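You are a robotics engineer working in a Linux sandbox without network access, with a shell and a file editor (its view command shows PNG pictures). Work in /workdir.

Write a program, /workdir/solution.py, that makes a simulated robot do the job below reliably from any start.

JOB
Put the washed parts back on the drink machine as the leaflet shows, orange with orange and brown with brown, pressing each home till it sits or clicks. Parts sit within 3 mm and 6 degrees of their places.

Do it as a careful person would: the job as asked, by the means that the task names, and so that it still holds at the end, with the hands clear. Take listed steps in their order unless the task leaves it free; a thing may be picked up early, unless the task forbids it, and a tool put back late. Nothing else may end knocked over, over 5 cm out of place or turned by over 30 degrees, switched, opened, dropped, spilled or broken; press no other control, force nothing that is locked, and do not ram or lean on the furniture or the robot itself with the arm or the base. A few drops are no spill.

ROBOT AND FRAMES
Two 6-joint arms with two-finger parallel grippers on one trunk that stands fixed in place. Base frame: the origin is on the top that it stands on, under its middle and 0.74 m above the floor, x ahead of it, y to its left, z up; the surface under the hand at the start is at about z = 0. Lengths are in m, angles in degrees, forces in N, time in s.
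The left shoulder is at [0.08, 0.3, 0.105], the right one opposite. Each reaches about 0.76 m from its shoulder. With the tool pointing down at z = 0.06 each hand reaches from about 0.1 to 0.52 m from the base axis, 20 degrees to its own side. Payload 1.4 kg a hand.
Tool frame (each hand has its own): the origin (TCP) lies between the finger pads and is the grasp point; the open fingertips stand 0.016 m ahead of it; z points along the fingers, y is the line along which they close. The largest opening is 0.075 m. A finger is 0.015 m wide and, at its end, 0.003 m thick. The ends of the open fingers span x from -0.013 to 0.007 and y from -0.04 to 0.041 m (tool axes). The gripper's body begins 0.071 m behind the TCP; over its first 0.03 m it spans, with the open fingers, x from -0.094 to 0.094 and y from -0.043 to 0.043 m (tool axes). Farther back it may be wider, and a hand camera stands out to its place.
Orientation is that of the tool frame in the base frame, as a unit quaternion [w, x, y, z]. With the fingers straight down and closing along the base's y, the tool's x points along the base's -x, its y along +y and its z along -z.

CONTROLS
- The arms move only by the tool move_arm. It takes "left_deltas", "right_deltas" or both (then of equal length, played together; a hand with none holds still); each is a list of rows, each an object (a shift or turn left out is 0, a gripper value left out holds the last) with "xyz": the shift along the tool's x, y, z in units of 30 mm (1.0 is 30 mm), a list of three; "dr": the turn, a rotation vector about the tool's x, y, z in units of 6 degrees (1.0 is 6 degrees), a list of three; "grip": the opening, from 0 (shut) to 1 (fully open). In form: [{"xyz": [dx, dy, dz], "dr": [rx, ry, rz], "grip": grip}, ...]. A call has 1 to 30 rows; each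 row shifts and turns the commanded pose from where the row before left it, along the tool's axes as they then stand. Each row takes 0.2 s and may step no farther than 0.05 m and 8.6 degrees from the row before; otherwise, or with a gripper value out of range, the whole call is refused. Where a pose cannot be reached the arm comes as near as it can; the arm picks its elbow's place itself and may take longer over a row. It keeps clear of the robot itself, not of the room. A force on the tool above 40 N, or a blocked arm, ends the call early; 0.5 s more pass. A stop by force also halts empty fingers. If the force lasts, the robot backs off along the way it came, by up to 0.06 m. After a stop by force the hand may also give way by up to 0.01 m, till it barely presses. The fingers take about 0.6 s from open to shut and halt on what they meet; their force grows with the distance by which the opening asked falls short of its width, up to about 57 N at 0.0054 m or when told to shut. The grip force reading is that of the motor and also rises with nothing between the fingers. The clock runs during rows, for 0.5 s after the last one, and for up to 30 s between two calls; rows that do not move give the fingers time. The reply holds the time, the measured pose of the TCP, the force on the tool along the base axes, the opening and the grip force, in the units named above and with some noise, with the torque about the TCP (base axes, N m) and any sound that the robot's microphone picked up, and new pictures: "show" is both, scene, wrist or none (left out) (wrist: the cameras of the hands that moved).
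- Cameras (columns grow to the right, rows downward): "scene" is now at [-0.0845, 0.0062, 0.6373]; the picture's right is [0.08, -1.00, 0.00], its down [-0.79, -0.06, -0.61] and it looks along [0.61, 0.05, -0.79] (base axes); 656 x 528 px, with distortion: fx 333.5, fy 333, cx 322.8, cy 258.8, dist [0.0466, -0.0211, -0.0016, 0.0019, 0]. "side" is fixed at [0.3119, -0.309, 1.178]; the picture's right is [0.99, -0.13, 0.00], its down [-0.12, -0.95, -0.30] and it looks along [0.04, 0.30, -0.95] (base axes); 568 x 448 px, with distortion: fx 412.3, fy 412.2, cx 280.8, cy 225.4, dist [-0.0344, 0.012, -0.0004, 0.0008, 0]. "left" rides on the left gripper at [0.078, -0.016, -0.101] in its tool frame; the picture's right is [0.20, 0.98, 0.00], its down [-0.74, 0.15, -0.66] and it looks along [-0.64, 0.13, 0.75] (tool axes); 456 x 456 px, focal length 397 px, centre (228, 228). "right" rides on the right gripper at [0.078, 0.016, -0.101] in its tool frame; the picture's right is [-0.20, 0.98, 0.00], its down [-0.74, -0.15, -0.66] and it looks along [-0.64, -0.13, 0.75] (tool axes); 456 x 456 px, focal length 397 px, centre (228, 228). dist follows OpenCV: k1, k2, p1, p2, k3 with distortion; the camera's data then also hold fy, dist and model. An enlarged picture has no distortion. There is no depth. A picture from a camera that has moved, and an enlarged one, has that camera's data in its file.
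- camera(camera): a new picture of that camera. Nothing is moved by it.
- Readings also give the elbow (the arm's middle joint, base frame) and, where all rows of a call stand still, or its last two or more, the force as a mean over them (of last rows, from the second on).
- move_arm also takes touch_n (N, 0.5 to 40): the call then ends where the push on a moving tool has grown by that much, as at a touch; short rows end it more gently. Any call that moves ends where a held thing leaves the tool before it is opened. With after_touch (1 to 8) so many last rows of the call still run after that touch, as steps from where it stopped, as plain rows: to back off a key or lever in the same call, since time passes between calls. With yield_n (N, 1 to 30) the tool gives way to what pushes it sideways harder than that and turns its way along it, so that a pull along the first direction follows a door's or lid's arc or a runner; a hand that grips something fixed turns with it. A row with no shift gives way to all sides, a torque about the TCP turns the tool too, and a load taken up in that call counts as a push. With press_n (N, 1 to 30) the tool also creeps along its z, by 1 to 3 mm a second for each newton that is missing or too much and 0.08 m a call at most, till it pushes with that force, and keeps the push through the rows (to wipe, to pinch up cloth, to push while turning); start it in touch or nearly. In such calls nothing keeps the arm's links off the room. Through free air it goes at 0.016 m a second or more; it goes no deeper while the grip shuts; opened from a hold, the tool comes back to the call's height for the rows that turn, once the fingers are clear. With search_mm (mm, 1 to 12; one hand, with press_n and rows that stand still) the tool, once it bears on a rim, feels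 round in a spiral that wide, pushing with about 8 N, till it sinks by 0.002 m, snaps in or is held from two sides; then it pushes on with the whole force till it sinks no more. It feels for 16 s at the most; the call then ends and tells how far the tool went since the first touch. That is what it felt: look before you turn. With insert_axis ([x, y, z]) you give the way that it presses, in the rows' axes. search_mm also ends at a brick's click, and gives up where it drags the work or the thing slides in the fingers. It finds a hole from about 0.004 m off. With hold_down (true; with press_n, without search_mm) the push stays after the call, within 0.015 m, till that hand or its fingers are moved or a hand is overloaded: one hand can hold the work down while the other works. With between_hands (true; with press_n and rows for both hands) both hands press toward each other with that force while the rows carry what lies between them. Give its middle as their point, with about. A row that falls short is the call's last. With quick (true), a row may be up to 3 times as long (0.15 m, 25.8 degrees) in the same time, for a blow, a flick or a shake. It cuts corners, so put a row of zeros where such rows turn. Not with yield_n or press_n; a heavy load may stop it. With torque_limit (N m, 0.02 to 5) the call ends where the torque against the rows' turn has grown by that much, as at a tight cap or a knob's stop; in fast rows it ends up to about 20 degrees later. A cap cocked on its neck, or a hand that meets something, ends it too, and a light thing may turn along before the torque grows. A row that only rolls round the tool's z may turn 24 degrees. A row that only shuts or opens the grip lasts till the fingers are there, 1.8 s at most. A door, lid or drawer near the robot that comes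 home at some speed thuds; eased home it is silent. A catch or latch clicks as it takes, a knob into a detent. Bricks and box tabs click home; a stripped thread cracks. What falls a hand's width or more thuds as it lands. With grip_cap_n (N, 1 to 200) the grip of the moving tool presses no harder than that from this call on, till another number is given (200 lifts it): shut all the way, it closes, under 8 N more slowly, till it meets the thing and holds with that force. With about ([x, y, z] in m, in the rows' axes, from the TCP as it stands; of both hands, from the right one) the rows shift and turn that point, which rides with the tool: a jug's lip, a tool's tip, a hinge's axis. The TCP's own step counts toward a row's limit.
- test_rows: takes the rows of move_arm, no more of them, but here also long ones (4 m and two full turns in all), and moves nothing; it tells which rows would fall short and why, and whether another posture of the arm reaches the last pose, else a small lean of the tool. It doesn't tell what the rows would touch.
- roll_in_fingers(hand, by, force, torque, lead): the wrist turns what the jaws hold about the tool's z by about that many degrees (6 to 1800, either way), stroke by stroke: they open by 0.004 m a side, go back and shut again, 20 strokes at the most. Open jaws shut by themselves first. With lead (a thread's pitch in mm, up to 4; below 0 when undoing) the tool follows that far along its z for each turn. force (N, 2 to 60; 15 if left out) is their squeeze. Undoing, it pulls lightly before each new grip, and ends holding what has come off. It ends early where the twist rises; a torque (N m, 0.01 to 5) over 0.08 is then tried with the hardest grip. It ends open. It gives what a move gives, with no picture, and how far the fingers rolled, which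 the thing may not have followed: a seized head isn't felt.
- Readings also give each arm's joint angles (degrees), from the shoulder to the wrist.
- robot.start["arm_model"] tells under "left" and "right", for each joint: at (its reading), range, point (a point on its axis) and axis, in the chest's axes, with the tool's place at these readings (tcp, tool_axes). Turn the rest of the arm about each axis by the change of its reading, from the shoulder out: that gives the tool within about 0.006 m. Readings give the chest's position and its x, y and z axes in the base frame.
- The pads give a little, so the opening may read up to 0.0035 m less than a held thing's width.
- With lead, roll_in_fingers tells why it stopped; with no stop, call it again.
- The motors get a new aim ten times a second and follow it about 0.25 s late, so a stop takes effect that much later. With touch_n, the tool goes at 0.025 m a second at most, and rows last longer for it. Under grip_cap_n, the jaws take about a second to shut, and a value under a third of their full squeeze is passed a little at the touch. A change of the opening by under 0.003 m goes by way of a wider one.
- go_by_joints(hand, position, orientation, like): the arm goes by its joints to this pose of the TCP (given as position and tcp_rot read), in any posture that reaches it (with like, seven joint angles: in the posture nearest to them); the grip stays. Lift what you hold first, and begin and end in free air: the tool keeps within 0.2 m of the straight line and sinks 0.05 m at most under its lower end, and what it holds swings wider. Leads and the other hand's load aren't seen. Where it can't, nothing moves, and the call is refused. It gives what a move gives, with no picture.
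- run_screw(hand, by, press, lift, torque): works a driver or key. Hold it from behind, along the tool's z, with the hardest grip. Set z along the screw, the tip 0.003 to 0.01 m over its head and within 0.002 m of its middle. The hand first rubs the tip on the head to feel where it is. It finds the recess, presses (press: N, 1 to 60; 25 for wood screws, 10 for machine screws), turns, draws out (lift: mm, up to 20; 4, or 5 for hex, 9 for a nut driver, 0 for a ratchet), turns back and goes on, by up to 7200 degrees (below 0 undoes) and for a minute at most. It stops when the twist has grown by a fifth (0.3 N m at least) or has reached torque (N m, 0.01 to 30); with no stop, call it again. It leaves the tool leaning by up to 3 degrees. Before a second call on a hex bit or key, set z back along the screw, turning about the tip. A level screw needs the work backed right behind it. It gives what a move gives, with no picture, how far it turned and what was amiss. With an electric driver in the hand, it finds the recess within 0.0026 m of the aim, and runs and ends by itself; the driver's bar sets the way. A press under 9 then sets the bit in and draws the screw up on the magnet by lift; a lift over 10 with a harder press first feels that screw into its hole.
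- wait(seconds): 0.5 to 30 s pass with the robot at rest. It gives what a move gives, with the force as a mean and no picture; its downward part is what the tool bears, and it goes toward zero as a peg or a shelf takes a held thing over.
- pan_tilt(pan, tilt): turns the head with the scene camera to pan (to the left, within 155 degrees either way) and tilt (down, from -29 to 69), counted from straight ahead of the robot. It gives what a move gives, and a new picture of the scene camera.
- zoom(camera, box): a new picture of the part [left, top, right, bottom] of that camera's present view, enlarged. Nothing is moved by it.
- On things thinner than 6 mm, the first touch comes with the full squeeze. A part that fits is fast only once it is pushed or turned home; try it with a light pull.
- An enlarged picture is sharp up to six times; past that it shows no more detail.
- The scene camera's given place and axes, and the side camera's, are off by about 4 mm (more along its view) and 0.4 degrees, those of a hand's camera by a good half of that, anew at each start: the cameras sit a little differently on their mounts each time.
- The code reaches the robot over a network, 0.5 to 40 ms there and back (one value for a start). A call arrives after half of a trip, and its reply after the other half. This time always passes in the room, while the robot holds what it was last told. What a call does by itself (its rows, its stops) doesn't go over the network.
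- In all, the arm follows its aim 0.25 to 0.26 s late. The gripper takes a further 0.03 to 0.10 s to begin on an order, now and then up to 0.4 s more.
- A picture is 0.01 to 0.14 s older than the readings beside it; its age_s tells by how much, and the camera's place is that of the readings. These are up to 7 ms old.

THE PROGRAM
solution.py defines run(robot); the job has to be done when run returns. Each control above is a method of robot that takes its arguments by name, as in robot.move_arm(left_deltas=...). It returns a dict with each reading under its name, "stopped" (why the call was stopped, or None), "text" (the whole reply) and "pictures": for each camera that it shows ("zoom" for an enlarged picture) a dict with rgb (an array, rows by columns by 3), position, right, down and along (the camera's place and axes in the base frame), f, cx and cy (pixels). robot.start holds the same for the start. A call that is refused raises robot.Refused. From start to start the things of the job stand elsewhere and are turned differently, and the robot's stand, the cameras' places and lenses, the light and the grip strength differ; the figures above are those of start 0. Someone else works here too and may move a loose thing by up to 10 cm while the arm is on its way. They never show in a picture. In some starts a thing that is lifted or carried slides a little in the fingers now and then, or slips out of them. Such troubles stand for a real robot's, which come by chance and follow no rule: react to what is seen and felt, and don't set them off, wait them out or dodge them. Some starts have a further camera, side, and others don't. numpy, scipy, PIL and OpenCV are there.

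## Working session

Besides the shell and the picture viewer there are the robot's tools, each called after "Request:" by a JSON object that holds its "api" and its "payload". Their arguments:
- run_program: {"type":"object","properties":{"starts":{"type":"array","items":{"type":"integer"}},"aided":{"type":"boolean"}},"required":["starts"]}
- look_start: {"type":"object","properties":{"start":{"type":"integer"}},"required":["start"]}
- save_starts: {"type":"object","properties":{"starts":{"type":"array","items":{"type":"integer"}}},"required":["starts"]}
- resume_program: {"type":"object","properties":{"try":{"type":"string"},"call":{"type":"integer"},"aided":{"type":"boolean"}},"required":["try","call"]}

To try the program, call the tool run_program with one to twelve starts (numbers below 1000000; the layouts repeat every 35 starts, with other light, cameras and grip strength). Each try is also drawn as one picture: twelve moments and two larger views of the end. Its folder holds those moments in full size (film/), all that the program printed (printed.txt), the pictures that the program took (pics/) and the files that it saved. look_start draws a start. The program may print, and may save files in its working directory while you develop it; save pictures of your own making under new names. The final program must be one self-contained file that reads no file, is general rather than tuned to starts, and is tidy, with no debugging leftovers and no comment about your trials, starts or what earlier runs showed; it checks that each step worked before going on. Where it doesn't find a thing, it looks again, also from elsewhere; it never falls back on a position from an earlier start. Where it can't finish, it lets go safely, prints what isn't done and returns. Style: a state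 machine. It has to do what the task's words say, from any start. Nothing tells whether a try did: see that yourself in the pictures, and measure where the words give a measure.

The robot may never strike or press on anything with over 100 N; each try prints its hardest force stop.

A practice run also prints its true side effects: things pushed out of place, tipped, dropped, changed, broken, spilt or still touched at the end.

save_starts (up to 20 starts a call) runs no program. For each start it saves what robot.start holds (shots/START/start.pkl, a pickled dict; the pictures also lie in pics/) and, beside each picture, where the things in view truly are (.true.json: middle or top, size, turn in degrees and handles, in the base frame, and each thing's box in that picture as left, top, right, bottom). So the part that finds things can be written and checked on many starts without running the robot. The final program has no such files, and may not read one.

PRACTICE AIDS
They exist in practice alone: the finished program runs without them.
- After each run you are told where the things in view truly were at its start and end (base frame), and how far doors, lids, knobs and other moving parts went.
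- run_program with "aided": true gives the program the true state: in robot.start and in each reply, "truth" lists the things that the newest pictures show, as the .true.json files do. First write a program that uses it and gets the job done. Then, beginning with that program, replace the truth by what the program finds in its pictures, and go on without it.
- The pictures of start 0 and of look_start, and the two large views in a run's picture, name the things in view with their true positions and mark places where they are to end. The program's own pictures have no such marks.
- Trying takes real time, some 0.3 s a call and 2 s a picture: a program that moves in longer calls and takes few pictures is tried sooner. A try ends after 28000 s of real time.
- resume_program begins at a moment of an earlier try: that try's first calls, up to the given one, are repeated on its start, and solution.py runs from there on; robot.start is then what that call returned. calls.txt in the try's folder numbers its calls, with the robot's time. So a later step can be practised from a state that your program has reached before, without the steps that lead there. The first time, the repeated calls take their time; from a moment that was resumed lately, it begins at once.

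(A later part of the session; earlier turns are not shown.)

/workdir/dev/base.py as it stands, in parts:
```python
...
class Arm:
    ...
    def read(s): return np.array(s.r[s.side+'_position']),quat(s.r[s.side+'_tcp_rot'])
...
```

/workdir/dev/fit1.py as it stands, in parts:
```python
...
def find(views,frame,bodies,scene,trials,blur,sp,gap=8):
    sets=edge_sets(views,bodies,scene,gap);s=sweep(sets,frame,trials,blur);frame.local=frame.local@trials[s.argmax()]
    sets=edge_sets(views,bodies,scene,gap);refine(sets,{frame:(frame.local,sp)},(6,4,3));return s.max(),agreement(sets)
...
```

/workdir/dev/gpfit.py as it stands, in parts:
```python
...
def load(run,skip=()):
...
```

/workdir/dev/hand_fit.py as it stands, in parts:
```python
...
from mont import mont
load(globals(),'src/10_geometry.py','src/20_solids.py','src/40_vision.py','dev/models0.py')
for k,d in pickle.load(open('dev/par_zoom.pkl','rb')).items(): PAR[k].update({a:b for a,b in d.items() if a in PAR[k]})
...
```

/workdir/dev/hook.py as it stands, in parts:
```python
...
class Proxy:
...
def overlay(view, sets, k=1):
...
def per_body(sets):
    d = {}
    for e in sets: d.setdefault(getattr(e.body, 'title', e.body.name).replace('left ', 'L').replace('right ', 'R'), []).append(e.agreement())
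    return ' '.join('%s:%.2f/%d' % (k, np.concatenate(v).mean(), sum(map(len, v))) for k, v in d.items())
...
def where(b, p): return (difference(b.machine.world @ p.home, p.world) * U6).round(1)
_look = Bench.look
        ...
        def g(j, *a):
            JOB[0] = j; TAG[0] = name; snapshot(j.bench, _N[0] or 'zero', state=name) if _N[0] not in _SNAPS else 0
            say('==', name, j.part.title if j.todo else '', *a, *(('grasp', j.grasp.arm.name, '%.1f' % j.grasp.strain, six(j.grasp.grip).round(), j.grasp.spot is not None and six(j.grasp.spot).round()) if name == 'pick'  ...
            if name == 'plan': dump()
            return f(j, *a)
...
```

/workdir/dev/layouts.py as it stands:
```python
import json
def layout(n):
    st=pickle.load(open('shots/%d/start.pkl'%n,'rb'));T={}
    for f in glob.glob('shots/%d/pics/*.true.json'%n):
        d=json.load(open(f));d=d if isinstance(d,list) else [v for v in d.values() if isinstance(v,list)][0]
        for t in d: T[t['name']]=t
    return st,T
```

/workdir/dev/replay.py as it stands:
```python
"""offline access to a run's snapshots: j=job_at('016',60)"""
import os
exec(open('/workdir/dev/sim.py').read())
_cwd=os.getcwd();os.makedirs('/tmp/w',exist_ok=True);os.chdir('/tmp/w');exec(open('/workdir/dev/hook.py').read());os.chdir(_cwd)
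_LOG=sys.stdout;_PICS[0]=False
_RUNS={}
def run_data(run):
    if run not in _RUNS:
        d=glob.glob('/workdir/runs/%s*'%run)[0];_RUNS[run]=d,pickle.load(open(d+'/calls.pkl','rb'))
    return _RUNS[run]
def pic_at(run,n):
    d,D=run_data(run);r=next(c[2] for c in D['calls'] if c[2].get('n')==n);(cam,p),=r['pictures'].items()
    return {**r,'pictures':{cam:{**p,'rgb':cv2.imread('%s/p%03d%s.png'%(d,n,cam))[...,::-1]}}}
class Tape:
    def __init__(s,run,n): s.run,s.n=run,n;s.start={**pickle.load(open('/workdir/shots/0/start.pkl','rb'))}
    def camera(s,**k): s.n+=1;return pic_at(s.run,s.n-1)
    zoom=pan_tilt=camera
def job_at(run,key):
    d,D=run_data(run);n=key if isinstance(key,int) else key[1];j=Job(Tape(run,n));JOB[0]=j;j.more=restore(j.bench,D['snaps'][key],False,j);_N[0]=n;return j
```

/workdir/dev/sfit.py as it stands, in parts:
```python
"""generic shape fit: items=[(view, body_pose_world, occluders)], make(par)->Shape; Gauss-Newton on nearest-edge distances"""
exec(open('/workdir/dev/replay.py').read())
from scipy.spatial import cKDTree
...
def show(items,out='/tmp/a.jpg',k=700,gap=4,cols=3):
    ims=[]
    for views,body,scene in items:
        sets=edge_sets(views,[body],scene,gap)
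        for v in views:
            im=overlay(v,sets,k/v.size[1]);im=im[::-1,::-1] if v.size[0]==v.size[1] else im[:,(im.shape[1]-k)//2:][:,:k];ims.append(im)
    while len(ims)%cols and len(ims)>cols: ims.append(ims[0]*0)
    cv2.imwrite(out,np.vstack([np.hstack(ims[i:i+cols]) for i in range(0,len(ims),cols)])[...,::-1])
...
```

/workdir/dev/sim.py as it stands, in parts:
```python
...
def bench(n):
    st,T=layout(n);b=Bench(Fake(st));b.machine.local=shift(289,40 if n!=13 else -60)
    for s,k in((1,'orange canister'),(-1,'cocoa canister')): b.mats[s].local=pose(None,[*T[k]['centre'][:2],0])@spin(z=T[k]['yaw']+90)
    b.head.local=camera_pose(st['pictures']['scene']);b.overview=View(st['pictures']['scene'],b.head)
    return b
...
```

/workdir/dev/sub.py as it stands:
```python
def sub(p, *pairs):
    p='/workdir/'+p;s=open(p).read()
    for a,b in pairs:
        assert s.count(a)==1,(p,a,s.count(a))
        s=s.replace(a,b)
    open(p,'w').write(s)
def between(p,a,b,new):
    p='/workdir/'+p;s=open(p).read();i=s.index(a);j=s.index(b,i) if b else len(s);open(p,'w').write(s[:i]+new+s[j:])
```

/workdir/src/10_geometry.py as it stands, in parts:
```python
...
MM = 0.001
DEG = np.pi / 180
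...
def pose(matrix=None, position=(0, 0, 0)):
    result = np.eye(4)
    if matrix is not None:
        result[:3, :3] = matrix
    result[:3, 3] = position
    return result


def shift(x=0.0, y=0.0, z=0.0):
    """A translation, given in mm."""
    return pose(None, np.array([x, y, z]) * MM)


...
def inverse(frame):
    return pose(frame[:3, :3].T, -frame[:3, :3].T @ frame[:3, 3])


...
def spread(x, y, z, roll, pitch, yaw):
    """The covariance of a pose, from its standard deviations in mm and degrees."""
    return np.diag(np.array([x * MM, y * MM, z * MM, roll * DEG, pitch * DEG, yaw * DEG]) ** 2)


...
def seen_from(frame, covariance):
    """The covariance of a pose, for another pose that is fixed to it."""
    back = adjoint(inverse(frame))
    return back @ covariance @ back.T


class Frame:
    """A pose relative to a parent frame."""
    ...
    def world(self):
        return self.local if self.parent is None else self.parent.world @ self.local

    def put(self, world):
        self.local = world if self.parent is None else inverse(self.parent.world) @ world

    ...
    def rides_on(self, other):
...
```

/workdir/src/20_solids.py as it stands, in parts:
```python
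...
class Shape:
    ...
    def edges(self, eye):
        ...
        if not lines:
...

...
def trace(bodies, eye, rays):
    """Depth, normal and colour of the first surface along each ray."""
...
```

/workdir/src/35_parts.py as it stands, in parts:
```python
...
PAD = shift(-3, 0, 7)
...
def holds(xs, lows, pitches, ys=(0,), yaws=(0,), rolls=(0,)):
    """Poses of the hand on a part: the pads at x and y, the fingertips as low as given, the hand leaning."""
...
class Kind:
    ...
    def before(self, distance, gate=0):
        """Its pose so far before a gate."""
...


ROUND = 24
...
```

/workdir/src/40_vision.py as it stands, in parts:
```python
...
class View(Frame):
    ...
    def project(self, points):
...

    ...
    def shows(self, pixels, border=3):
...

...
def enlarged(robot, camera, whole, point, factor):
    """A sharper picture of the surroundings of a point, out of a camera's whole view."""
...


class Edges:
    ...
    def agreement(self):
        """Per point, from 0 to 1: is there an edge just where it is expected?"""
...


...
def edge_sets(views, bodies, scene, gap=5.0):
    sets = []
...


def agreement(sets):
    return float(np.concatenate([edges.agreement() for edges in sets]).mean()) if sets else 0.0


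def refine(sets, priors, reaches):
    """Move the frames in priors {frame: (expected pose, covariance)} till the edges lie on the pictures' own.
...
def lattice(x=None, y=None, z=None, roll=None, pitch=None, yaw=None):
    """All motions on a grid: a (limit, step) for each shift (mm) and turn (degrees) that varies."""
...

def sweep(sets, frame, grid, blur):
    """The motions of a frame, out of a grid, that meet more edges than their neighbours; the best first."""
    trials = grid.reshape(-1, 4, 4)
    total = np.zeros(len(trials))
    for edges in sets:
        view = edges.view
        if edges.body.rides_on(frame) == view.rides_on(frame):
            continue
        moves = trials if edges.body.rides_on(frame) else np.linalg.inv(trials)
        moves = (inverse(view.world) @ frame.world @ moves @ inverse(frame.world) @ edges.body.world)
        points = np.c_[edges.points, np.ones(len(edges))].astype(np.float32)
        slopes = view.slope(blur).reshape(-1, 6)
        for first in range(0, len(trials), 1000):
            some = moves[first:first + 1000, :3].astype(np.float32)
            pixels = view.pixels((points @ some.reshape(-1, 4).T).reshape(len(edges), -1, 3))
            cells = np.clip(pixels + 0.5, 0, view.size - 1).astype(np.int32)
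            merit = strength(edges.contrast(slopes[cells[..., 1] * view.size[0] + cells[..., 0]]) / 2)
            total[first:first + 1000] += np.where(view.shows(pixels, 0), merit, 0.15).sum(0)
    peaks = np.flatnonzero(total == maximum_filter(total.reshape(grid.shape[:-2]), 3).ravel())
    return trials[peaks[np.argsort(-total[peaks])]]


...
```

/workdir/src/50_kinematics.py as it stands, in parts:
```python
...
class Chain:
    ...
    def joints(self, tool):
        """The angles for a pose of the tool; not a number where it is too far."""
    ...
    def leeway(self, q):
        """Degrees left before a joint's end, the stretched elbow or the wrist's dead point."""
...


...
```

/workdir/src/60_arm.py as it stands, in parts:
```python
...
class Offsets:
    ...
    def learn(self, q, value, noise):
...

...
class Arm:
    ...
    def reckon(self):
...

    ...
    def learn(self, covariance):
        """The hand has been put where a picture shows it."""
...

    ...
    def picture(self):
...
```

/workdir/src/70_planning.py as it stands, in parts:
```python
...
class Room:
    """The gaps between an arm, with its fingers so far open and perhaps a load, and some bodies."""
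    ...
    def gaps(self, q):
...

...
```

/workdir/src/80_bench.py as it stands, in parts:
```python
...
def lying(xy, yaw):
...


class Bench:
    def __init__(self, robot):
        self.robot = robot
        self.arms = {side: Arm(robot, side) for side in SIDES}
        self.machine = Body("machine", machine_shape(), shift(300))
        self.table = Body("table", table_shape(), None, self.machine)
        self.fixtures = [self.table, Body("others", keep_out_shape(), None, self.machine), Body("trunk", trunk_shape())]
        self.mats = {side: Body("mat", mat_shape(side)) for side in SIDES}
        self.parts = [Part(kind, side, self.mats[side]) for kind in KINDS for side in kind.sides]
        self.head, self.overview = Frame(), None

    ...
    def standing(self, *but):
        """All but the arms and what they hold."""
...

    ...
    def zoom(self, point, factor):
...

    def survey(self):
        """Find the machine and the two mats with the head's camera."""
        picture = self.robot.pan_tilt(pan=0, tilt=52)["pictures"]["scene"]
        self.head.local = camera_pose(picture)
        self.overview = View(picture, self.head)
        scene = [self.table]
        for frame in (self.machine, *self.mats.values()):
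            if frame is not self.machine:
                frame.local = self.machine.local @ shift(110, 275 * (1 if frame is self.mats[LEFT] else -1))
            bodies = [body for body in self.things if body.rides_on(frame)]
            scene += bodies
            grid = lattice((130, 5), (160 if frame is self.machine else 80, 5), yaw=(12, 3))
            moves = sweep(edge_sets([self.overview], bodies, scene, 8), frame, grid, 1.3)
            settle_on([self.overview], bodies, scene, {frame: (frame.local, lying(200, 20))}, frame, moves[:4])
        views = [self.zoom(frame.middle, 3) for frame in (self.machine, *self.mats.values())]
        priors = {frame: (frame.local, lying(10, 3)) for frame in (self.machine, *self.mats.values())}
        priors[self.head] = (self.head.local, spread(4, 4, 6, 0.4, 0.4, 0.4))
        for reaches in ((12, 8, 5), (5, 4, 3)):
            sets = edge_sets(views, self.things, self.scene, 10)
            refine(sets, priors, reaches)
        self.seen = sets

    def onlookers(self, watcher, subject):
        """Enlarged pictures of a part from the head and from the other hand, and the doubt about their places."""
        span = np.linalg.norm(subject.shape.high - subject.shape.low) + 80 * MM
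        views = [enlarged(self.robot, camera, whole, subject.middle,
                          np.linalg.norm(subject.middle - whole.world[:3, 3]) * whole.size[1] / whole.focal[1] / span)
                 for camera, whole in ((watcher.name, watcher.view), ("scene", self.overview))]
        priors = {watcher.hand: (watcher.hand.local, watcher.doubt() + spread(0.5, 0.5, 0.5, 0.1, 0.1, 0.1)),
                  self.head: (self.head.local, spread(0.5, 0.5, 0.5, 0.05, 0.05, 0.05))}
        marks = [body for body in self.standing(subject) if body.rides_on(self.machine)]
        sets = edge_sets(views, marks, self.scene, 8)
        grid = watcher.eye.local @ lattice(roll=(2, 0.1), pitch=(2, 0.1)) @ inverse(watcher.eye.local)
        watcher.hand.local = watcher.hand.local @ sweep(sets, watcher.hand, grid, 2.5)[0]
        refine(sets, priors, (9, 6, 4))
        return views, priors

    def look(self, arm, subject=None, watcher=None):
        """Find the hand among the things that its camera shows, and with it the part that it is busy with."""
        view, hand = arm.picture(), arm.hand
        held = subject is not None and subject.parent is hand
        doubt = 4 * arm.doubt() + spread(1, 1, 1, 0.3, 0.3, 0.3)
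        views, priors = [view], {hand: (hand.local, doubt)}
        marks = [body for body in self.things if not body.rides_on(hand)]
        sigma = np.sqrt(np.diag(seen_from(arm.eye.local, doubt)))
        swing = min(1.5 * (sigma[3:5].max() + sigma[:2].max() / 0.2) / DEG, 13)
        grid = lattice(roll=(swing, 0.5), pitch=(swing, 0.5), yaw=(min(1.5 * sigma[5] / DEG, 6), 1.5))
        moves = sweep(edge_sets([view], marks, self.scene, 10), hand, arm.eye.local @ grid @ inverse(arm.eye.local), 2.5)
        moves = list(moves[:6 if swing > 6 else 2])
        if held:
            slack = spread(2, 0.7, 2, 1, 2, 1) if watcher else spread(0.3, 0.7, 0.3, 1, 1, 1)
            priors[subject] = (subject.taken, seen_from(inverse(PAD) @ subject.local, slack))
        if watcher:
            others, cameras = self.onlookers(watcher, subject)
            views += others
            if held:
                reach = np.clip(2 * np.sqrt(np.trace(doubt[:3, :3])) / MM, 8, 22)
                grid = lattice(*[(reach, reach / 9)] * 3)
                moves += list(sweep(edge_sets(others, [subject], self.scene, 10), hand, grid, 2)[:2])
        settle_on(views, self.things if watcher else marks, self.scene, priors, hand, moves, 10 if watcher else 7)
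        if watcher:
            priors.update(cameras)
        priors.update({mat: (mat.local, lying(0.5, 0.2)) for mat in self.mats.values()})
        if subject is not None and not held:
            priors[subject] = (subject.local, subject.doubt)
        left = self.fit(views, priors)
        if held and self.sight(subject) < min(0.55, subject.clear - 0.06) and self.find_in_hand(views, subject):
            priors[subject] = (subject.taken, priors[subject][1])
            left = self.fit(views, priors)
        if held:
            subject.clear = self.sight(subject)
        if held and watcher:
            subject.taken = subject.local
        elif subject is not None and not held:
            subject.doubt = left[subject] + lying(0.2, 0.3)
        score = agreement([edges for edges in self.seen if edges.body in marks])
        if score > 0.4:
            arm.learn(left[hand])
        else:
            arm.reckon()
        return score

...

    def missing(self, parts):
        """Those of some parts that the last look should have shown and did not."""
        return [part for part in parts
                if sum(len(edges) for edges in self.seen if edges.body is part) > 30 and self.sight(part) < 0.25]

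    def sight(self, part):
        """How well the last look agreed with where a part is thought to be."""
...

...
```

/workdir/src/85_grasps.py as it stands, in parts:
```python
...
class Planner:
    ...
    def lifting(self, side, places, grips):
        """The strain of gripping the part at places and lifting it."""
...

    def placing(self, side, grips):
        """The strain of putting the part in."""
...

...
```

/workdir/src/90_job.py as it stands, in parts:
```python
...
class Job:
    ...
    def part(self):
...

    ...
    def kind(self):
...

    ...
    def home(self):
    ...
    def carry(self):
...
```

```bash
cd /workdir && cp -r src old/src_ctx6 && cat > /tmp/a.py <<'E'
exec(open('/workdir/dev/sim.py').read())
for n in (0,13,14,12,5):
    b=bench(n)
    for p in b.parts:
        if p.name=='auger':
            out=[]
            for x,rest in((-71,0),(-64,8),(-48,25),(-35,38)):
                k=p.kind;opts=list(product([x],range(10,66,5),(-45,-30,-15,0,15,30,45)))
                k.grips=np.vstack([holds([x],[-5],[pi],rolls=[r]) for x,pi,r in opts]);k.rest=shift(-rest)
                P=Planner(b,p);side=p.side
                pick=P.lifting(side,p.world,k.grips);put=P.placing(side,k.grips);i=(pick+put).argmin()
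                A=pick.reshape(-1,7).min(1)+put.reshape(-1,7).min(1);j=A.argmin()
                out.append('x%d: %.1f+%.1f %s | free roll %.1f p%d r%d>%d'%(x,pick[i],put[i],opts[i][1:],A[j],10+5*j,15*pick.reshape(-1,7)[j].argmin()-45,15*put.reshape(-1,7)[j].argmin()-45))
            print(n,p.title,*out,sep='\n   ')
        p.parent=b.machine;p.local=p.home
        if p.name=='chute':break
E
python3 /tmp/a.py 2>&1 | head -60
```

```text
0
   left auger
   x-71: inf+inf (10, -45) | free roll inf p10 r0>-45
   x-64: inf+inf (10, -45) | free roll inf p10 r0>-45
   x-48: inf+inf (10, -45) | free roll inf p10 r0>-45
   x-35: inf+inf (10, -45) | free roll inf p10 r0>-45
0
   right auger
   x-71: inf+inf (10, -45) | free roll inf p10 r0>-45
   x-64: inf+inf (10, -45) | free roll inf p10 r0>-45
   x-48: inf+inf (10, -45) | free roll inf p10 r0>-45
   x-35: inf+inf (10, -45) | free roll inf p10 r0>-45
13
   left auger
   x-71: inf+inf (10, -45) | free roll inf p10 r-15>-45
   x-64: inf+inf (10, -45) | free roll inf p10 r-15>-45
   x-48: inf+inf (10, -45) | free roll inf p10 r0>-45
   x-35: inf+inf (10, -45) | free roll inf p10 r0>-45
13
   right auger
   x-71: inf+inf (10, -45) | free roll inf p10 r0>-45
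   x-64: inf+inf (10, -45) | free roll inf p10 r0>-45
   x-48: inf+inf (10, -45) | free roll inf p10 r0>-45
   x-35: inf+inf (10, -45) | free roll inf p10 r0>-45
14
   left auger
   x-71: inf+inf (10, -45) | free roll inf p10 r0>-45
   x-64: inf+inf (10, -45) | free roll inf p10 r0>-45
   x-48: inf+inf (10, -45) | free roll inf p10 r0>-45
   x-35: inf+inf (10, -45) | free roll inf p10 r0>-45
14
   right auger
   x-71: inf+inf (10, -45) | free roll inf p10 r0>-45
   x-64: inf+inf (10, -45) | free roll inf p10 r0>-45
   x-48: inf+inf (10, -45) | free roll inf p10 r0>-45
   x-35: inf+inf (10, -45) | free roll inf p10 r0>-45
12
   left auger
   x-71: inf+inf (10, -45) | free roll inf p10 r0>-45
   x-64: inf+inf (10, -45) | free roll inf p10 r0>-45
   x-48: inf+inf (10, -45) | free roll inf p10 r0>-45
   x-35: inf+inf (10, -45) | free roll inf p10 r0>-45
12
   right auger
   x-71: inf+inf (10, -45) | free roll inf p10 r0>-45
   x-64: inf+inf (10, -45) | free roll inf p10 r0>-45
   x-48: inf+inf (10, -45) | free roll inf p10 r0>-45
   x-35: inf+inf (10, -45) | free roll inf p10 r0>-45
5
   left auger
   x-71: inf+inf (10, -45) | free roll inf p10 r0>-45
   x-64: inf+inf (10, -45) | free roll inf p10 r0>-45
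   x-48: inf+inf (10, -45) | free roll inf p10 r0>-45
   x-35: inf+inf (10, -45) | free roll inf p10 r0>-45
5
   right auger
   x-71: inf+inf (10, -45) | free roll inf p10 r0>-45
   x-64: inf+inf (10, -45) | free roll inf p10 r0>-45
   x-48: inf+inf (10, -45) | free roll inf p10 r0>-45
   x-35: inf+inf (10, -45) | free roll inf p10 r0>-45
```

```bash
cd /workdir && cat > /tmp/a.py <<'E'
exec(open('/workdir/dev/sim.py').read())
for n in (0,13):
    b=bench(n)
    for p in b.parts:
        if p.name=='auger':
            print(n,p.title);home=b.machine.world@p.home;R=Room(b.arms[p.side],b.standing(p),p.kind.opening);k=p.kind
            for x,rest in((-71,0),(-64,10),(-48,25),(-35,38),(-20,55)):
                opts=list(product(range(-10,76,5),range(-60,61,15)));G=np.vstack([holds([x],[-5],[pi],rolls=[r]) for pi,r in opts])
                o=[]
                for st in(k.before(5),shift(-100),shift(-rest)):
                    q=R.arm.chain.joints(home@st@G);l=R.leeway(q);g=np.where(l>0,R.gaps(np.nan_to_num(q))/MM,-99);m=np.minimum(l,g);i=m.argmax();o.append('%s lee %.0f gap %.0f'%(opts[i],l[i],g[i]) if m[i]>-50 else 'lee %.0f %s'%(l.max(),opts[l.argmax()]))
                print('  ',x,*o,sep=' | ')
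        p.parent=b.machine;p.local=p.home
        if p.name=='chute':break
E
python3 /tmp/a.py 2>&1 | head -60
```

```text
0 left auger
   | -71 | (10, -45) lee 32 gap 36 | (45, -30) lee 35 gap 35 | (50, 0) lee 32 gap -0
   | -64 | (10, -45) lee 32 gap 36 | (45, -30) lee 35 gap 33 | (75, 0) lee 8 gap 2
   | -48 | (15, -45) lee 33 gap 36 | (30, -30) lee 34 gap 29 | (75, -60) lee 3 gap 1
   | -35 | (15, -45) lee 34 gap 36 | (55, -15) lee 25 gap 25 | (75, -60) lee 3 gap 1
   | -20 | (45, -30) lee 35 gap 33 | (45, 0) lee 19 gap 18 | (75, -45) lee 10 gap 3
0 right auger
   | -71 | (-5, 45) lee 39 gap 36 | (25, 30) lee 36 gap 35 | (50, 0) lee 27 gap -0
   | -64 | (-5, 45) lee 39 gap 36 | (35, 30) lee 39 gap 31 | (75, 30) lee 11 gap 2
   | -48 | (0, 45) lee 42 gap 36 | (30, 30) lee 39 gap 29 | (75, 60) lee 12 gap 1
   | -35 | (15, 45) lee 38 gap 36 | (50, 15) lee 29 gap 24 | (75, 15) lee 7 gap 1
   | -20 | (35, 30) lee 40 gap 31 | (50, 0) lee 18 gap 17 | (75, 30) lee 11 gap 3
13 left auger
   | -71 | (-10, -45) lee 37 gap 36 | (20, -30) lee 35 gap 35 | (50, 0) lee 26 gap -0
   | -64 | (-10, -45) lee 37 gap 36 | (10, -30) lee 30 gap 30 | (75, -60) lee 15 gap 2
   | -48 | (0, -45) lee 44 gap 36 | (10, -30) lee 30 gap 30 | (75, -60) lee 15 gap 1
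   | -35 | (15, -45) lee 40 gap 36 | (50, -15) lee 28 gap 24 | (75, -45) lee 13 gap 1
   | -20 | (35, -30) lee 40 gap 31 | (45, -15) lee 32 gap 17 | (75, -45) lee 12 gap 3
13 right auger
   | -71 | (15, 45) lee 30 gap 36 | (45, 30) lee 33 gap 35 | (50, 0) lee 34 gap -0
   | -64 | (15, 45) lee 30 gap 36 | (45, 30) lee 33 gap 33 | (75, -15) lee 4 gap 2
   | -48 | (15, 45) lee 31 gap 36 | (30, 30) lee 33 gap 29 | (75, 15) lee 15 gap 1
   | -35 | (15, 45) lee 32 gap 36 | (55, 15) lee 26 gap 25 | (75, 0) lee 9 gap 1
   | -20 | (45, 30) lee 33 gap 33 | (45, 0) lee 20 gap 18 | (75, -15) lee 4 gap 3
```

```bash
cd /workdir/runs/023_start4 && ls | grep -vE "^[pv][0-9]" ; ls film | head -30; cat printed.txt | head; tail -3 calls.txt | cut -c1-200; cd /workdir; python3 - <<'E'
import json,glob
f=sorted(glob.glob('shots/0/pics/*true.json'))[0];d=json.load(open(f));print(f);print(json.dumps(d)[:900])
E
```

```text
calls.pkl
calls.txt
film
film.png
log.txt
pics
printed.txt
solution.py
00_0s.png
01_36s.png
02_75s.png
03_134s.png
04_184s.png
05_264s.png
06_330s.png
07_462s.png
08_575s.png
09_791s.png
10_932s.png
11_1088s.png
670 1073.4 s zoom
671 1082.7 s move_arm
672 1088.1 s move_arm
shots/0/pics/000_left.true.json
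{"time_s": 0.0, "things": [{"name": "mixing funnel", "centre": [0.246, 0.306, 0.028], "size": [0.054, 0.054, 0.037], "yaw": -90.0, "tilt": 0, "foot_top_z": [0.009, 0.046]}, {"name": "steam trap", "centre": [0.25, 0.223, 0.016], "size": [0.054, 0.054, 0.015], "yaw": -90.0, "tilt": 0, "foot_top_z": [0.008, 0.023]}, {"name": "auger", "centre": [0.385, 0.242, 0.023], "size": [0.016, 0.151, 0.016], "yaw": -90.0, "tilt": 0, "foot_top_z": [0.015, 0.03], "box": [104, 0, 152, 200]}, {"name": "mixing funnel", "centre": [0.298, -0.243, 0.028], "size": [0.054, 0.054, 0.037], "yaw": -90.0, "tilt": 0, "foot_top_z": [0.009, 0.046]}, {"name": "steam trap", "centre": [0.302, -0.16, 0.016], "size": [0.054, 0.054, 0.015], "yaw": -90.0, "tilt": 0, "foot_top_z": [0.008, 0.023]}, {"name": "auger", "centre": [0.437, -0.18, 0.023], "size": [0.016, 0.151, 0.016], "yaw": -90.0, "tilt": 0, "foot_top_z": [0.015, 0.
```

```bash
cd /workdir && cat > /tmp/a.py <<'E'
exec(open('/workdir/dev/replay.py').read())
ims=[]
for run,n in(('023_start3',39),('023_start2',1101),('023_start4',540)):
    j=job_at(run,('pre',n));b=j.bench;a=b.arms[j.more['side']];p=b.parts[j.more['subject']]
    _look(b,a,p,b.arms[-a.side])
    sets=edge_sets(b.views,[*a.fingers,p],b.scene,4);print(per_body(sets))
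    ims.append(np.hstack([overlay(v,sets,640/v.size[1]) for v in b.views[1:]]))
cv2.imwrite('/tmp/m.png',np.vstack(ims)[...,::-1])
E
python3 /tmp/a.py
```

```text
finger:0.49/351 pan:0.47/1054
finger:0.24/467 Rlid:0.51/662
finger:0.38/470 Llid:0.61/842
```

View /tmp/m.png

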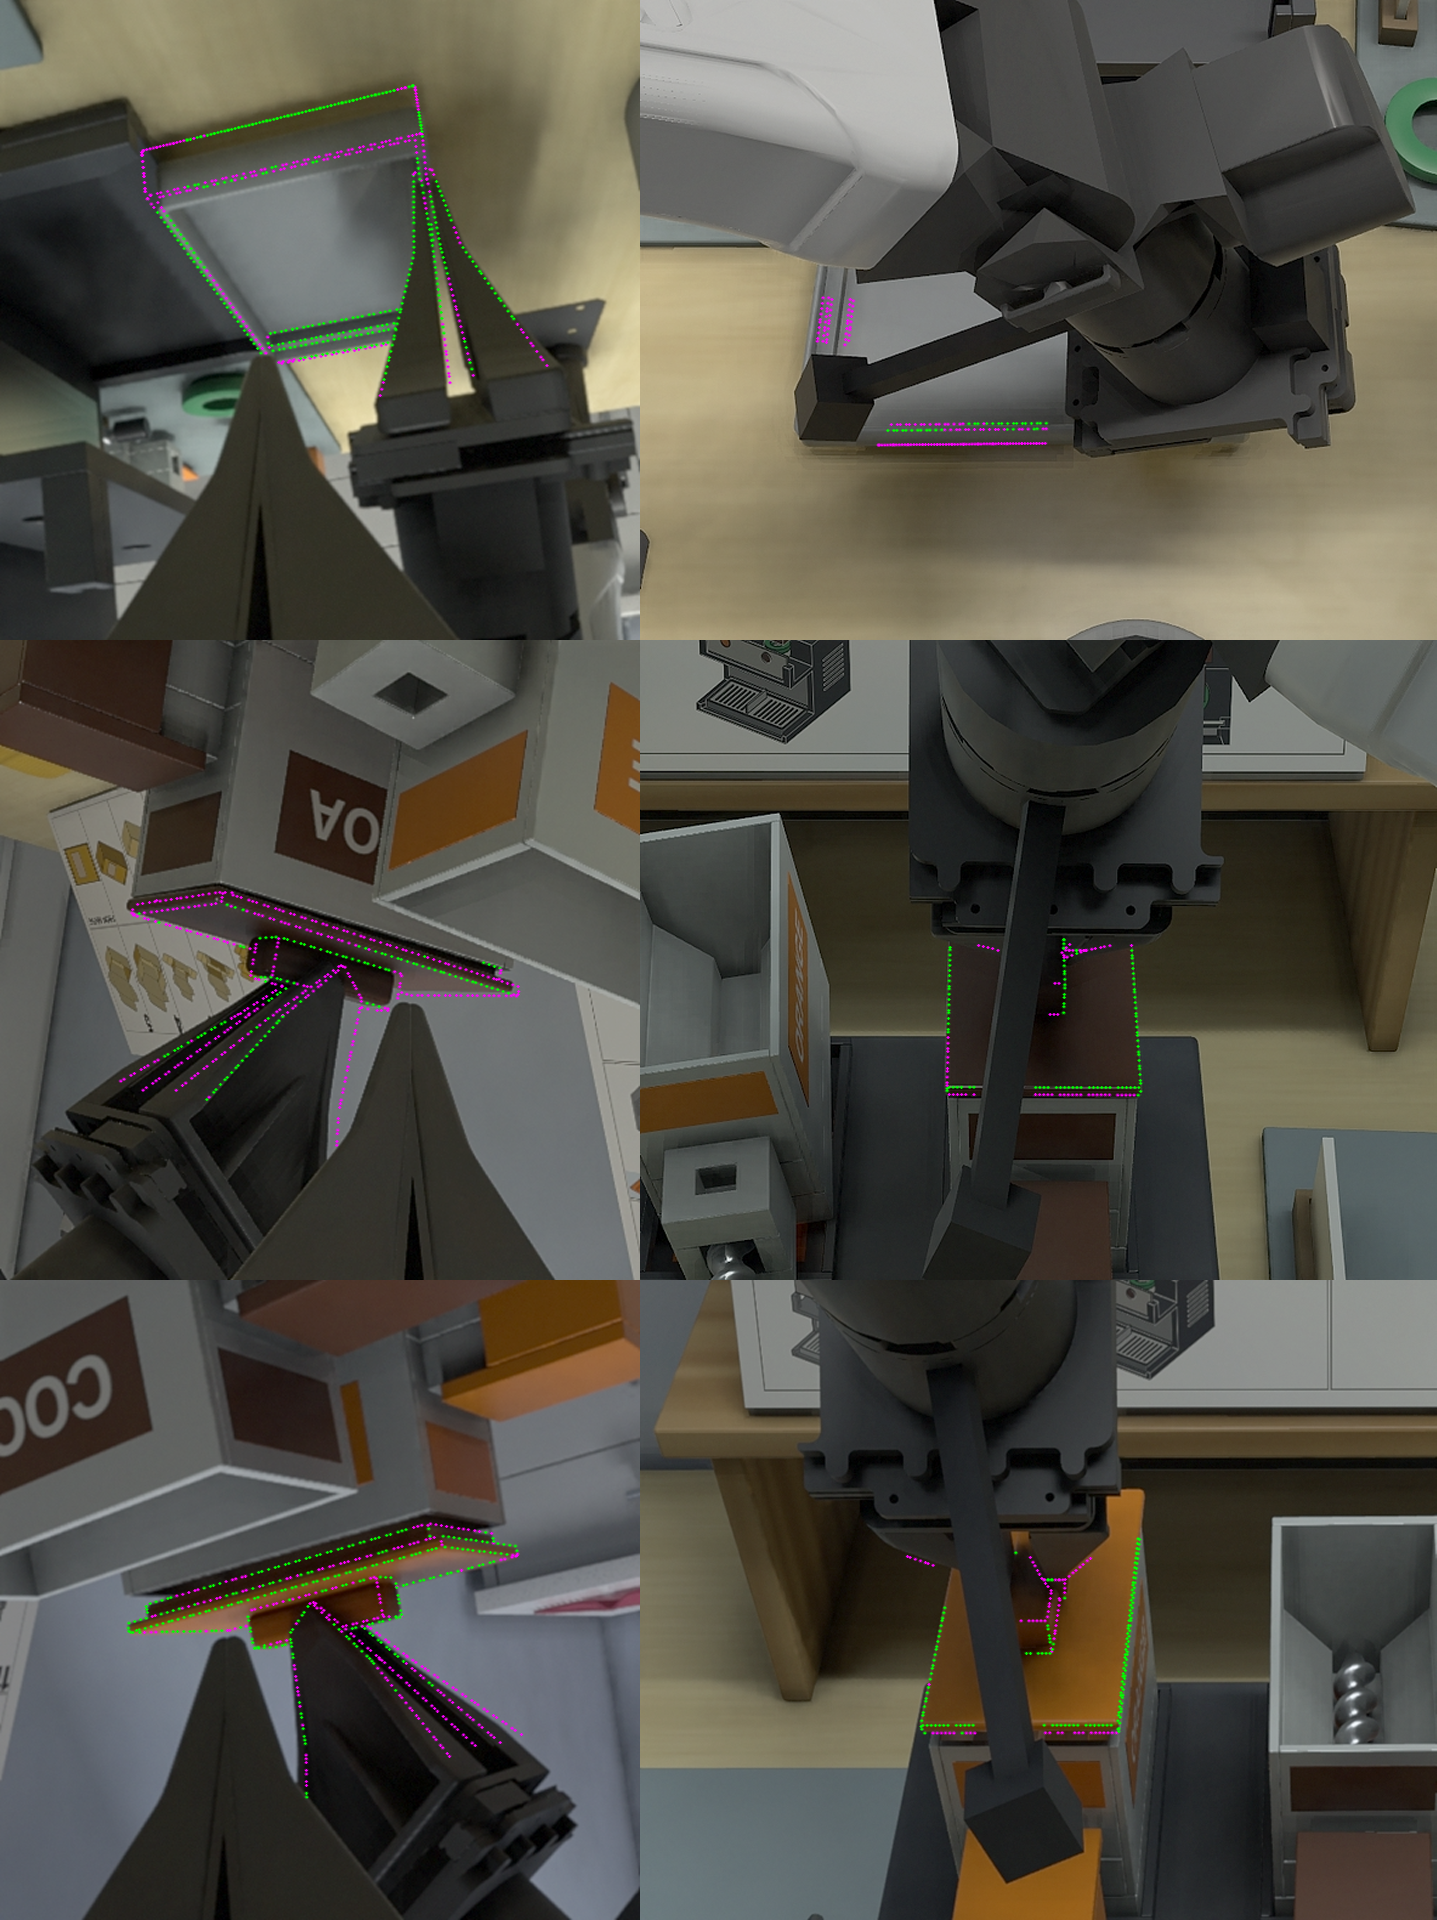

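```bash
cd /workdir && python3 - <<'E'
import pickle,collections
for r in ('023_start2','023_start4'):
    D=pickle.load(open('runs/%s/calls.pkl'%r,'rb'))['calls']
    print(collections.Counter((c[0],c[2].get('heard')) for c in D))
print([k for k in D[20][2]],D[20][0]); print([ (c[0],list(c[2])) for c in D if c[0]=='zoom'][0])
E
grep -h "== pick" runs/023_start*/log.txt | sed 's/.*== pick//' | awk '{$1=$1};1' | sed 's/\.//g' | sort | uniq | awk 'NR%3==0' | cut -c1-110 | head -30
```

```text
Counter({('move_arm', None): 541, ('zoom', None): 354, ('camera', None): 272, ('move_arm', 'snap'): 15, ('move_arm', 'pop'): 10, ('go_by_joints', None): 3, ('start', None): 1, ('pan_tilt', None): 1, ('move_arm', 'snap, pop'): 1})
Counter({('move_arm', None): 314, ('zoom', None): 183, ('camera', None): 160, ('move_arm', 'snap'): 6, ('go_by_joints', None): 4, ('start', None): 1, ('pan_tilt', None): 1, ('move_arm', 'thud'): 1, ('move_arm', 'pop'): 1, ('move_arm', 'snap, pop'): 1, ('move_arm', 'snap, snap'): 1})
['stopped', 'text', 'taken', 'pictures', 'n'] camera
('zoom', ['stopped', 'text', '3.00 times; it has an f, cx and cy of its own', 'pictures', 'n'])
grille grasp right 92 [ -5 0 24 0 165 0] [100 120 0 0 0 90]
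left auger grasp left 27 [-26 3 11 -5 149 -20] False
left canister grasp left 17 [ 3 0 74 0 135 0] False
left chute grasp left 25 [-14 0 42 0 135 0] False
left funnel grasp left 19 [ -2 6 39 91 119 -29] False
left lid grasp left 35 [ -7 0 28 0 130 0] False
left lid grasp left 59 [ -7 0 28 0 130 0] False
left trap grasp left 27 [ 0 7 22 104 104 -38] False
pan grasp left 34 [-46 -55 22 116 116 -21] False
panel grasp left 40 [-92 0 55 0 130 0] False
right auger grasp right 26 [-26 -3 11 5 149 20] False
right canister grasp right 19 [ 3 0 73 0 130 0] False
right chute grasp right 20 [-14 0 41 0 130 0] False
right chute grasp right 62 [-11 0 42 0 175 0] [120 90 0 0 0 120]
right funnel grasp right 19 [ -0 -6 39 -107 107 34] False
right lid grasp right 55 [ -7 0 26 0 135 0] False
right nozzle grasp right 45 [ -2 -6 39 -91 119 29] False
```

```bash
cd /workdir && cat > /tmp/e.py <<'E'
exec(open('/workdir/dev/sub.py').read())
# ---------- vision
between('src/40_vision.py','def sweep(','    trials = grid','''def sweep(sets, frame, grid, blur, count):
    """The best few poses of a frame, out of a grid of motions, that meet more edges than their neighbours."""
''')
between('src/40_vision.py','    return trials[peaks[np',None,'''    return [{frame: frame.local @ trials[peak]} for peak in peaks[np.argsort(-total[peaks])[:count]]]


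def poses_of(frames):
    return {frame: frame.local for frame in frames}


def assume(poses):
    for frame, local in poses.items():
        frame.local = local


def settle_on(views, bodies, scene, priors, starts, gap=7.0):
    """Refine from each of some starts {frame: pose}, and keep the outcome that agrees best.

    Returns how well it agrees, and the covariances that remain."""
    before, outcomes = poses_of(priors), []
    for start in starts:
        assume({**before, **start})
        sets = edge_sets(views, bodies, scene, gap)
        left = refine(sets, priors, (9, 7, 5, 3))
        outcomes.append((agreement(sets), left, poses_of(priors)))
    score, left, best = max(outcomes, key=lambda outcome: outcome[0])
    assume(best)
    return score, left


def likeness(view, body, scene):
    """How much of a body's outline is filled with its own colours, in the light that its surroundings show."""
    corners = view.project(carry(body.world, body.shape.bounds))
    pixels = np.array(list(product(*np.linspace(corners.min(0) - 8, corners.max(0) + 8, 36).T)))
    pixels = pixels[view.shows(pixels)]
    (depth, _, colour), alone = (trace(bodies, view.world[:3, 3], view.rays(pixels)) for bodies in (scene, [body]))
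    known = colour[:, 0] >= 0
    own, around = known & (alone[0] == depth), known & (alone[0] > depth)
    if own.sum() < 8 or around.sum() < 8:
        return 0.0
    column, row = pixels.round().astype(int).T
    cast = np.log((view.rgb[row, column] + 15) / (colour + 15))
    cast = cast[own] - np.median(cast[around], axis=0)
    return float(np.mean((np.ptp(cast, axis=1) < 0.4) & (abs(cast.mean(1) + 0.15) < 0.75)))
''')
sub('src/40_vision.py',('''    return float(np.concatenate([edges.agreement() for edges in sets]).mean()) if sets else 0.0''',
'''    """The share of expected edges that are there; a few points count for less."""
    return float(sum(edges.agreement().sum() for edges in sets) / (sum(map(len, sets)) + 8))'''))

# ---------- bench
sub('src/80_bench.py',('''            moves = sweep(edge_sets([self.overview], bodies, scene, 8), frame, grid, 1.3)
            settle_on([self.overview], bodies, scene, {frame: (frame.local, lying(200, 20))}, frame, moves[:4])''',
'''            starts = sweep(edge_sets([self.overview], bodies, scene, 8), frame, grid, 1.3, 4)
            settle_on([self.overview], bodies, scene, {frame: (frame.local, lying(200, 20))}, starts)'''),
('''        watcher.hand.local = watcher.hand.local @ sweep(sets, watcher.hand, grid, 2.5)[0]
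''','''        assume(*sweep(sets, watcher.hand, grid, 2.5, 1))
'''),
('self.head, self.overview = Frame(), None','self.head, self.overview, self.views, self.seen = Frame(), None, [], []'))
between('src/80_bench.py','    def look(','    def missing(','''    def look(self, arm, subject=None, watcher=None):
        """Find the hand among the things that its camera shows, and with it the part that it is busy with."""
        views, hand = [arm.picture()], arm.hand
        held = subject is not None and subject.parent is hand
        marks = [body for body in self.things if not body.rides_on(hand)]
        doubt = 4 * arm.doubt() + spread(1, 1, 1, 0.3, 0.3, 0.3)
        priors = {hand: (hand.local, doubt)}
        if held:
            slack = spread(2, 0.7, 2, 1, 2, 1) if watcher else spread(0.3, 0.7, 0.3, 1, 1, 1)
            priors[subject] = (subject.taken, seen_from(inverse(PAD) @ subject.local, slack))
        sigma = np.sqrt(np.diag(seen_from(arm.eye.local, doubt)))
        swing = min(1.5 * (sigma[3:5].max() + sigma[:2].max() / 0.2) / DEG, 13)
        grid = lattice(roll=(swing, 0.5), pitch=(swing, 0.5), yaw=(min(1.5 * sigma[5] / DEG, 6), 1.5))
        grid = arm.eye.local @ grid @ inverse(arm.eye.local)
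        starts = sweep(edge_sets(views, marks, self.scene, 10), hand, grid, 2.5, 6 if swing > 6 else 2)
        _, left = settle_on(views, self.things, self.scene, priors, starts)
        if watcher:
            others, cameras = self.onlookers(watcher, subject)
            views += others
            if held:
                own = {frame: (frame.local, 9 * left[frame] + spread(1, 1, 1, 0.2, 0.2, 0.2)) for frame in priors}
                starts = [poses_of(priors), *(self.from_outside(others, subject, belief) for belief in (own, priors))]
                settle_on(views, self.things, self.scene, priors, starts, 10)
            priors.update(cameras)
        priors.update({mat: (mat.local, lying(0.5, 0.2)) for mat in self.mats.values()})
        if subject is not None and not held:
            priors[subject] = (subject.local, subject.doubt)
        left = self.fit(views, priors)
        if subject is not None:
            if (subject.placed or self.sight(subject) < min(0.55, subject.clear - 0.06)) and self.shifted(subject):
                subject.taken = subject.local
                priors[subject] = (subject.local, priors[subject][1] + spread(1, 1, 1, 1, 1, 1) * (not held))
                left = self.fit(views, priors)
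            subject.clear = self.sight(subject) if held else 1.0
            if not held:
                subject.doubt = left[subject] + lying(0.2, 0.3)
            elif watcher:
                subject.taken = subject.local
        score = agreement([edges for edges in self.seen if edges.body in marks])
        if score > 0.3:
            arm.learn(left[hand])
        else:
            arm.reckon()
        return score

    def fit(self, views, priors):
        self.views, self.seen = views, edge_sets(views, self.things, self.scene, 4.5 + len(views) / 2)
        return refine(self.seen, priors, (7, 5, 3, 3))

    def from_outside(self, views, part, priors):
        """The poses of a hand and its load that bring the load to where other cameras show it."""
        assume({frame: expected for frame, (expected, _) in priors.items()})
        starts = sweep(edge_sets(views, [part], self.scene, 10), part.parent, lattice(*[(18, 2)] * 3), 2, 2)
        settle_on(views, [part], self.scene, priors, starts, 10)
        return poses_of(priors)

    def seek(self, views, part, about, grid, doubt, count, scene):
        """Put a part where some views show it best, out of a grid of motions about a pose; tells how well."""
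        about = inverse(part.world) @ about
        starts = sweep(edge_sets(views, [part], scene, 9), part, about @ grid @ inverse(about), 2.5, count)
        priors = {part: (part.local, seen_from(inverse(about), doubt))}
        return settle_on(views, [part], self.scene, priors, starts, 6)[0]

    def shifted(self, part):
        """Whether the last pictures show a part better a little way off; it is then put there."""
        before, score, step = part.local, self.sight(part), part.turn_step
        if any(part.parent is arm.hand for arm in self.arms.values()):
            about, doubt, margin = part.parent.world @ PAD, spread(8, 0.7, 8, 2, 12, 2), 0.12
            grid = lattice((12, 1.5), None, (12, 1.5), pitch=(21, 1.5))
        elif part.placed:
            about, doubt, margin, far = part.world, spread(8, 6, 6, 8, 8, 4), 0.06, 8 * part.kind.level
            grid = shift(-far, 0, 4) @ lattice((4 + far, 2), (4, 2), (6, 2), (3 * step, step), (3 * step, step))
        else:
            about, doubt, margin = pose(None, part.middle), part.doubt_lying + lying(10, 8), 0.1
            grid = lattice((16, 2), (16, 2), (4, 4), yaw=(3 * step, step))
        better = self.seek(self.views, part, about, grid, doubt, 3, self.scene) > score + margin
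        part.local = part.local if better else before
        return better

    def found(self, view, part, grid, doubt, count):
        """Seek a part on a level, and rate the find by its edges and its colours."""
        score = self.seek([view], part, pose(None, part.middle), grid, doubt, count, [self.table, part])
        return score * min(0.4 + likeness(view, part, self.scene), 1) if score > 0.3 else 0.0

    def search(self, part):
        """Whether the head's camera shows a part on the level where it lay, moved by up to a hand's length."""
        before, view = part.local, self.zoom(part.middle, 3)
        grid = lattice((114, 3), (114, 3), yaw=None if part.kind.turns == ROUND else (24, 6))
        found = self.found(view, part, grid, spread(200, 200, 2, 0.1, 0.1, 30), 8) > 0.4
        part.local, part.doubt = part.local if found else before, spread(4, 4, 2, 0.1, 0.1, 4)
        self.seen = edge_sets([view], [part], self.scene)
        return found

    def search_all(self, part, camera, whole):
        """Whether a camera shows a fallen part anywhere, whichever way up; nearer places are tried first."""
        eye, focal = whole.world[:3, 3], whole.focal[0]
        pace = 100 * MM * focal / eye[2]
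        rays = whole.rays(np.array(list(product(*(np.arange(pace / 2, size, pace) for size in whole.size)))))
        spots = eye + rays * trace([self.table, *self.things_but(part)], eye, rays)[0][:, None]
        spots = spots[(spots[:, 0] > -50 * MM) & (np.linalg.norm(spots[:, :2] * [1, 0.8], axis=1) < 0.75)]
        best, step = (0.0, part.local), part.turn_step
        for spot in sorted(spots, key=lambda spot: np.linalg.norm((spot - part.middle)[:2])):
            view = enlarged(self.robot, camera, whole, spot, 1.8 / MM * np.linalg.norm(spot - eye) / focal)
            for rest, free in part.kind.resting_turns():
                part.put(pose(None, spot - [*carry(rest, part.shape.middle)[:2], part.lowest(rest)]) @ rest)
                grid = lattice((69, 3), (69, 3), yaw=(15, 2 * step) if free else None)
                score = self.found(view, part, grid, spread(200, 200, 3, 6, 6, 30), 2)
                best = max(best, (score, part.local), key=lambda find: find[0])
            if best[0] > 0.5:
                break
        part.local, part.doubt = best[1], spread(4, 4, 4, 4, 4, 4)
        return best[0] > 0.35

''')
E
echo ok
```

```text
ok
```

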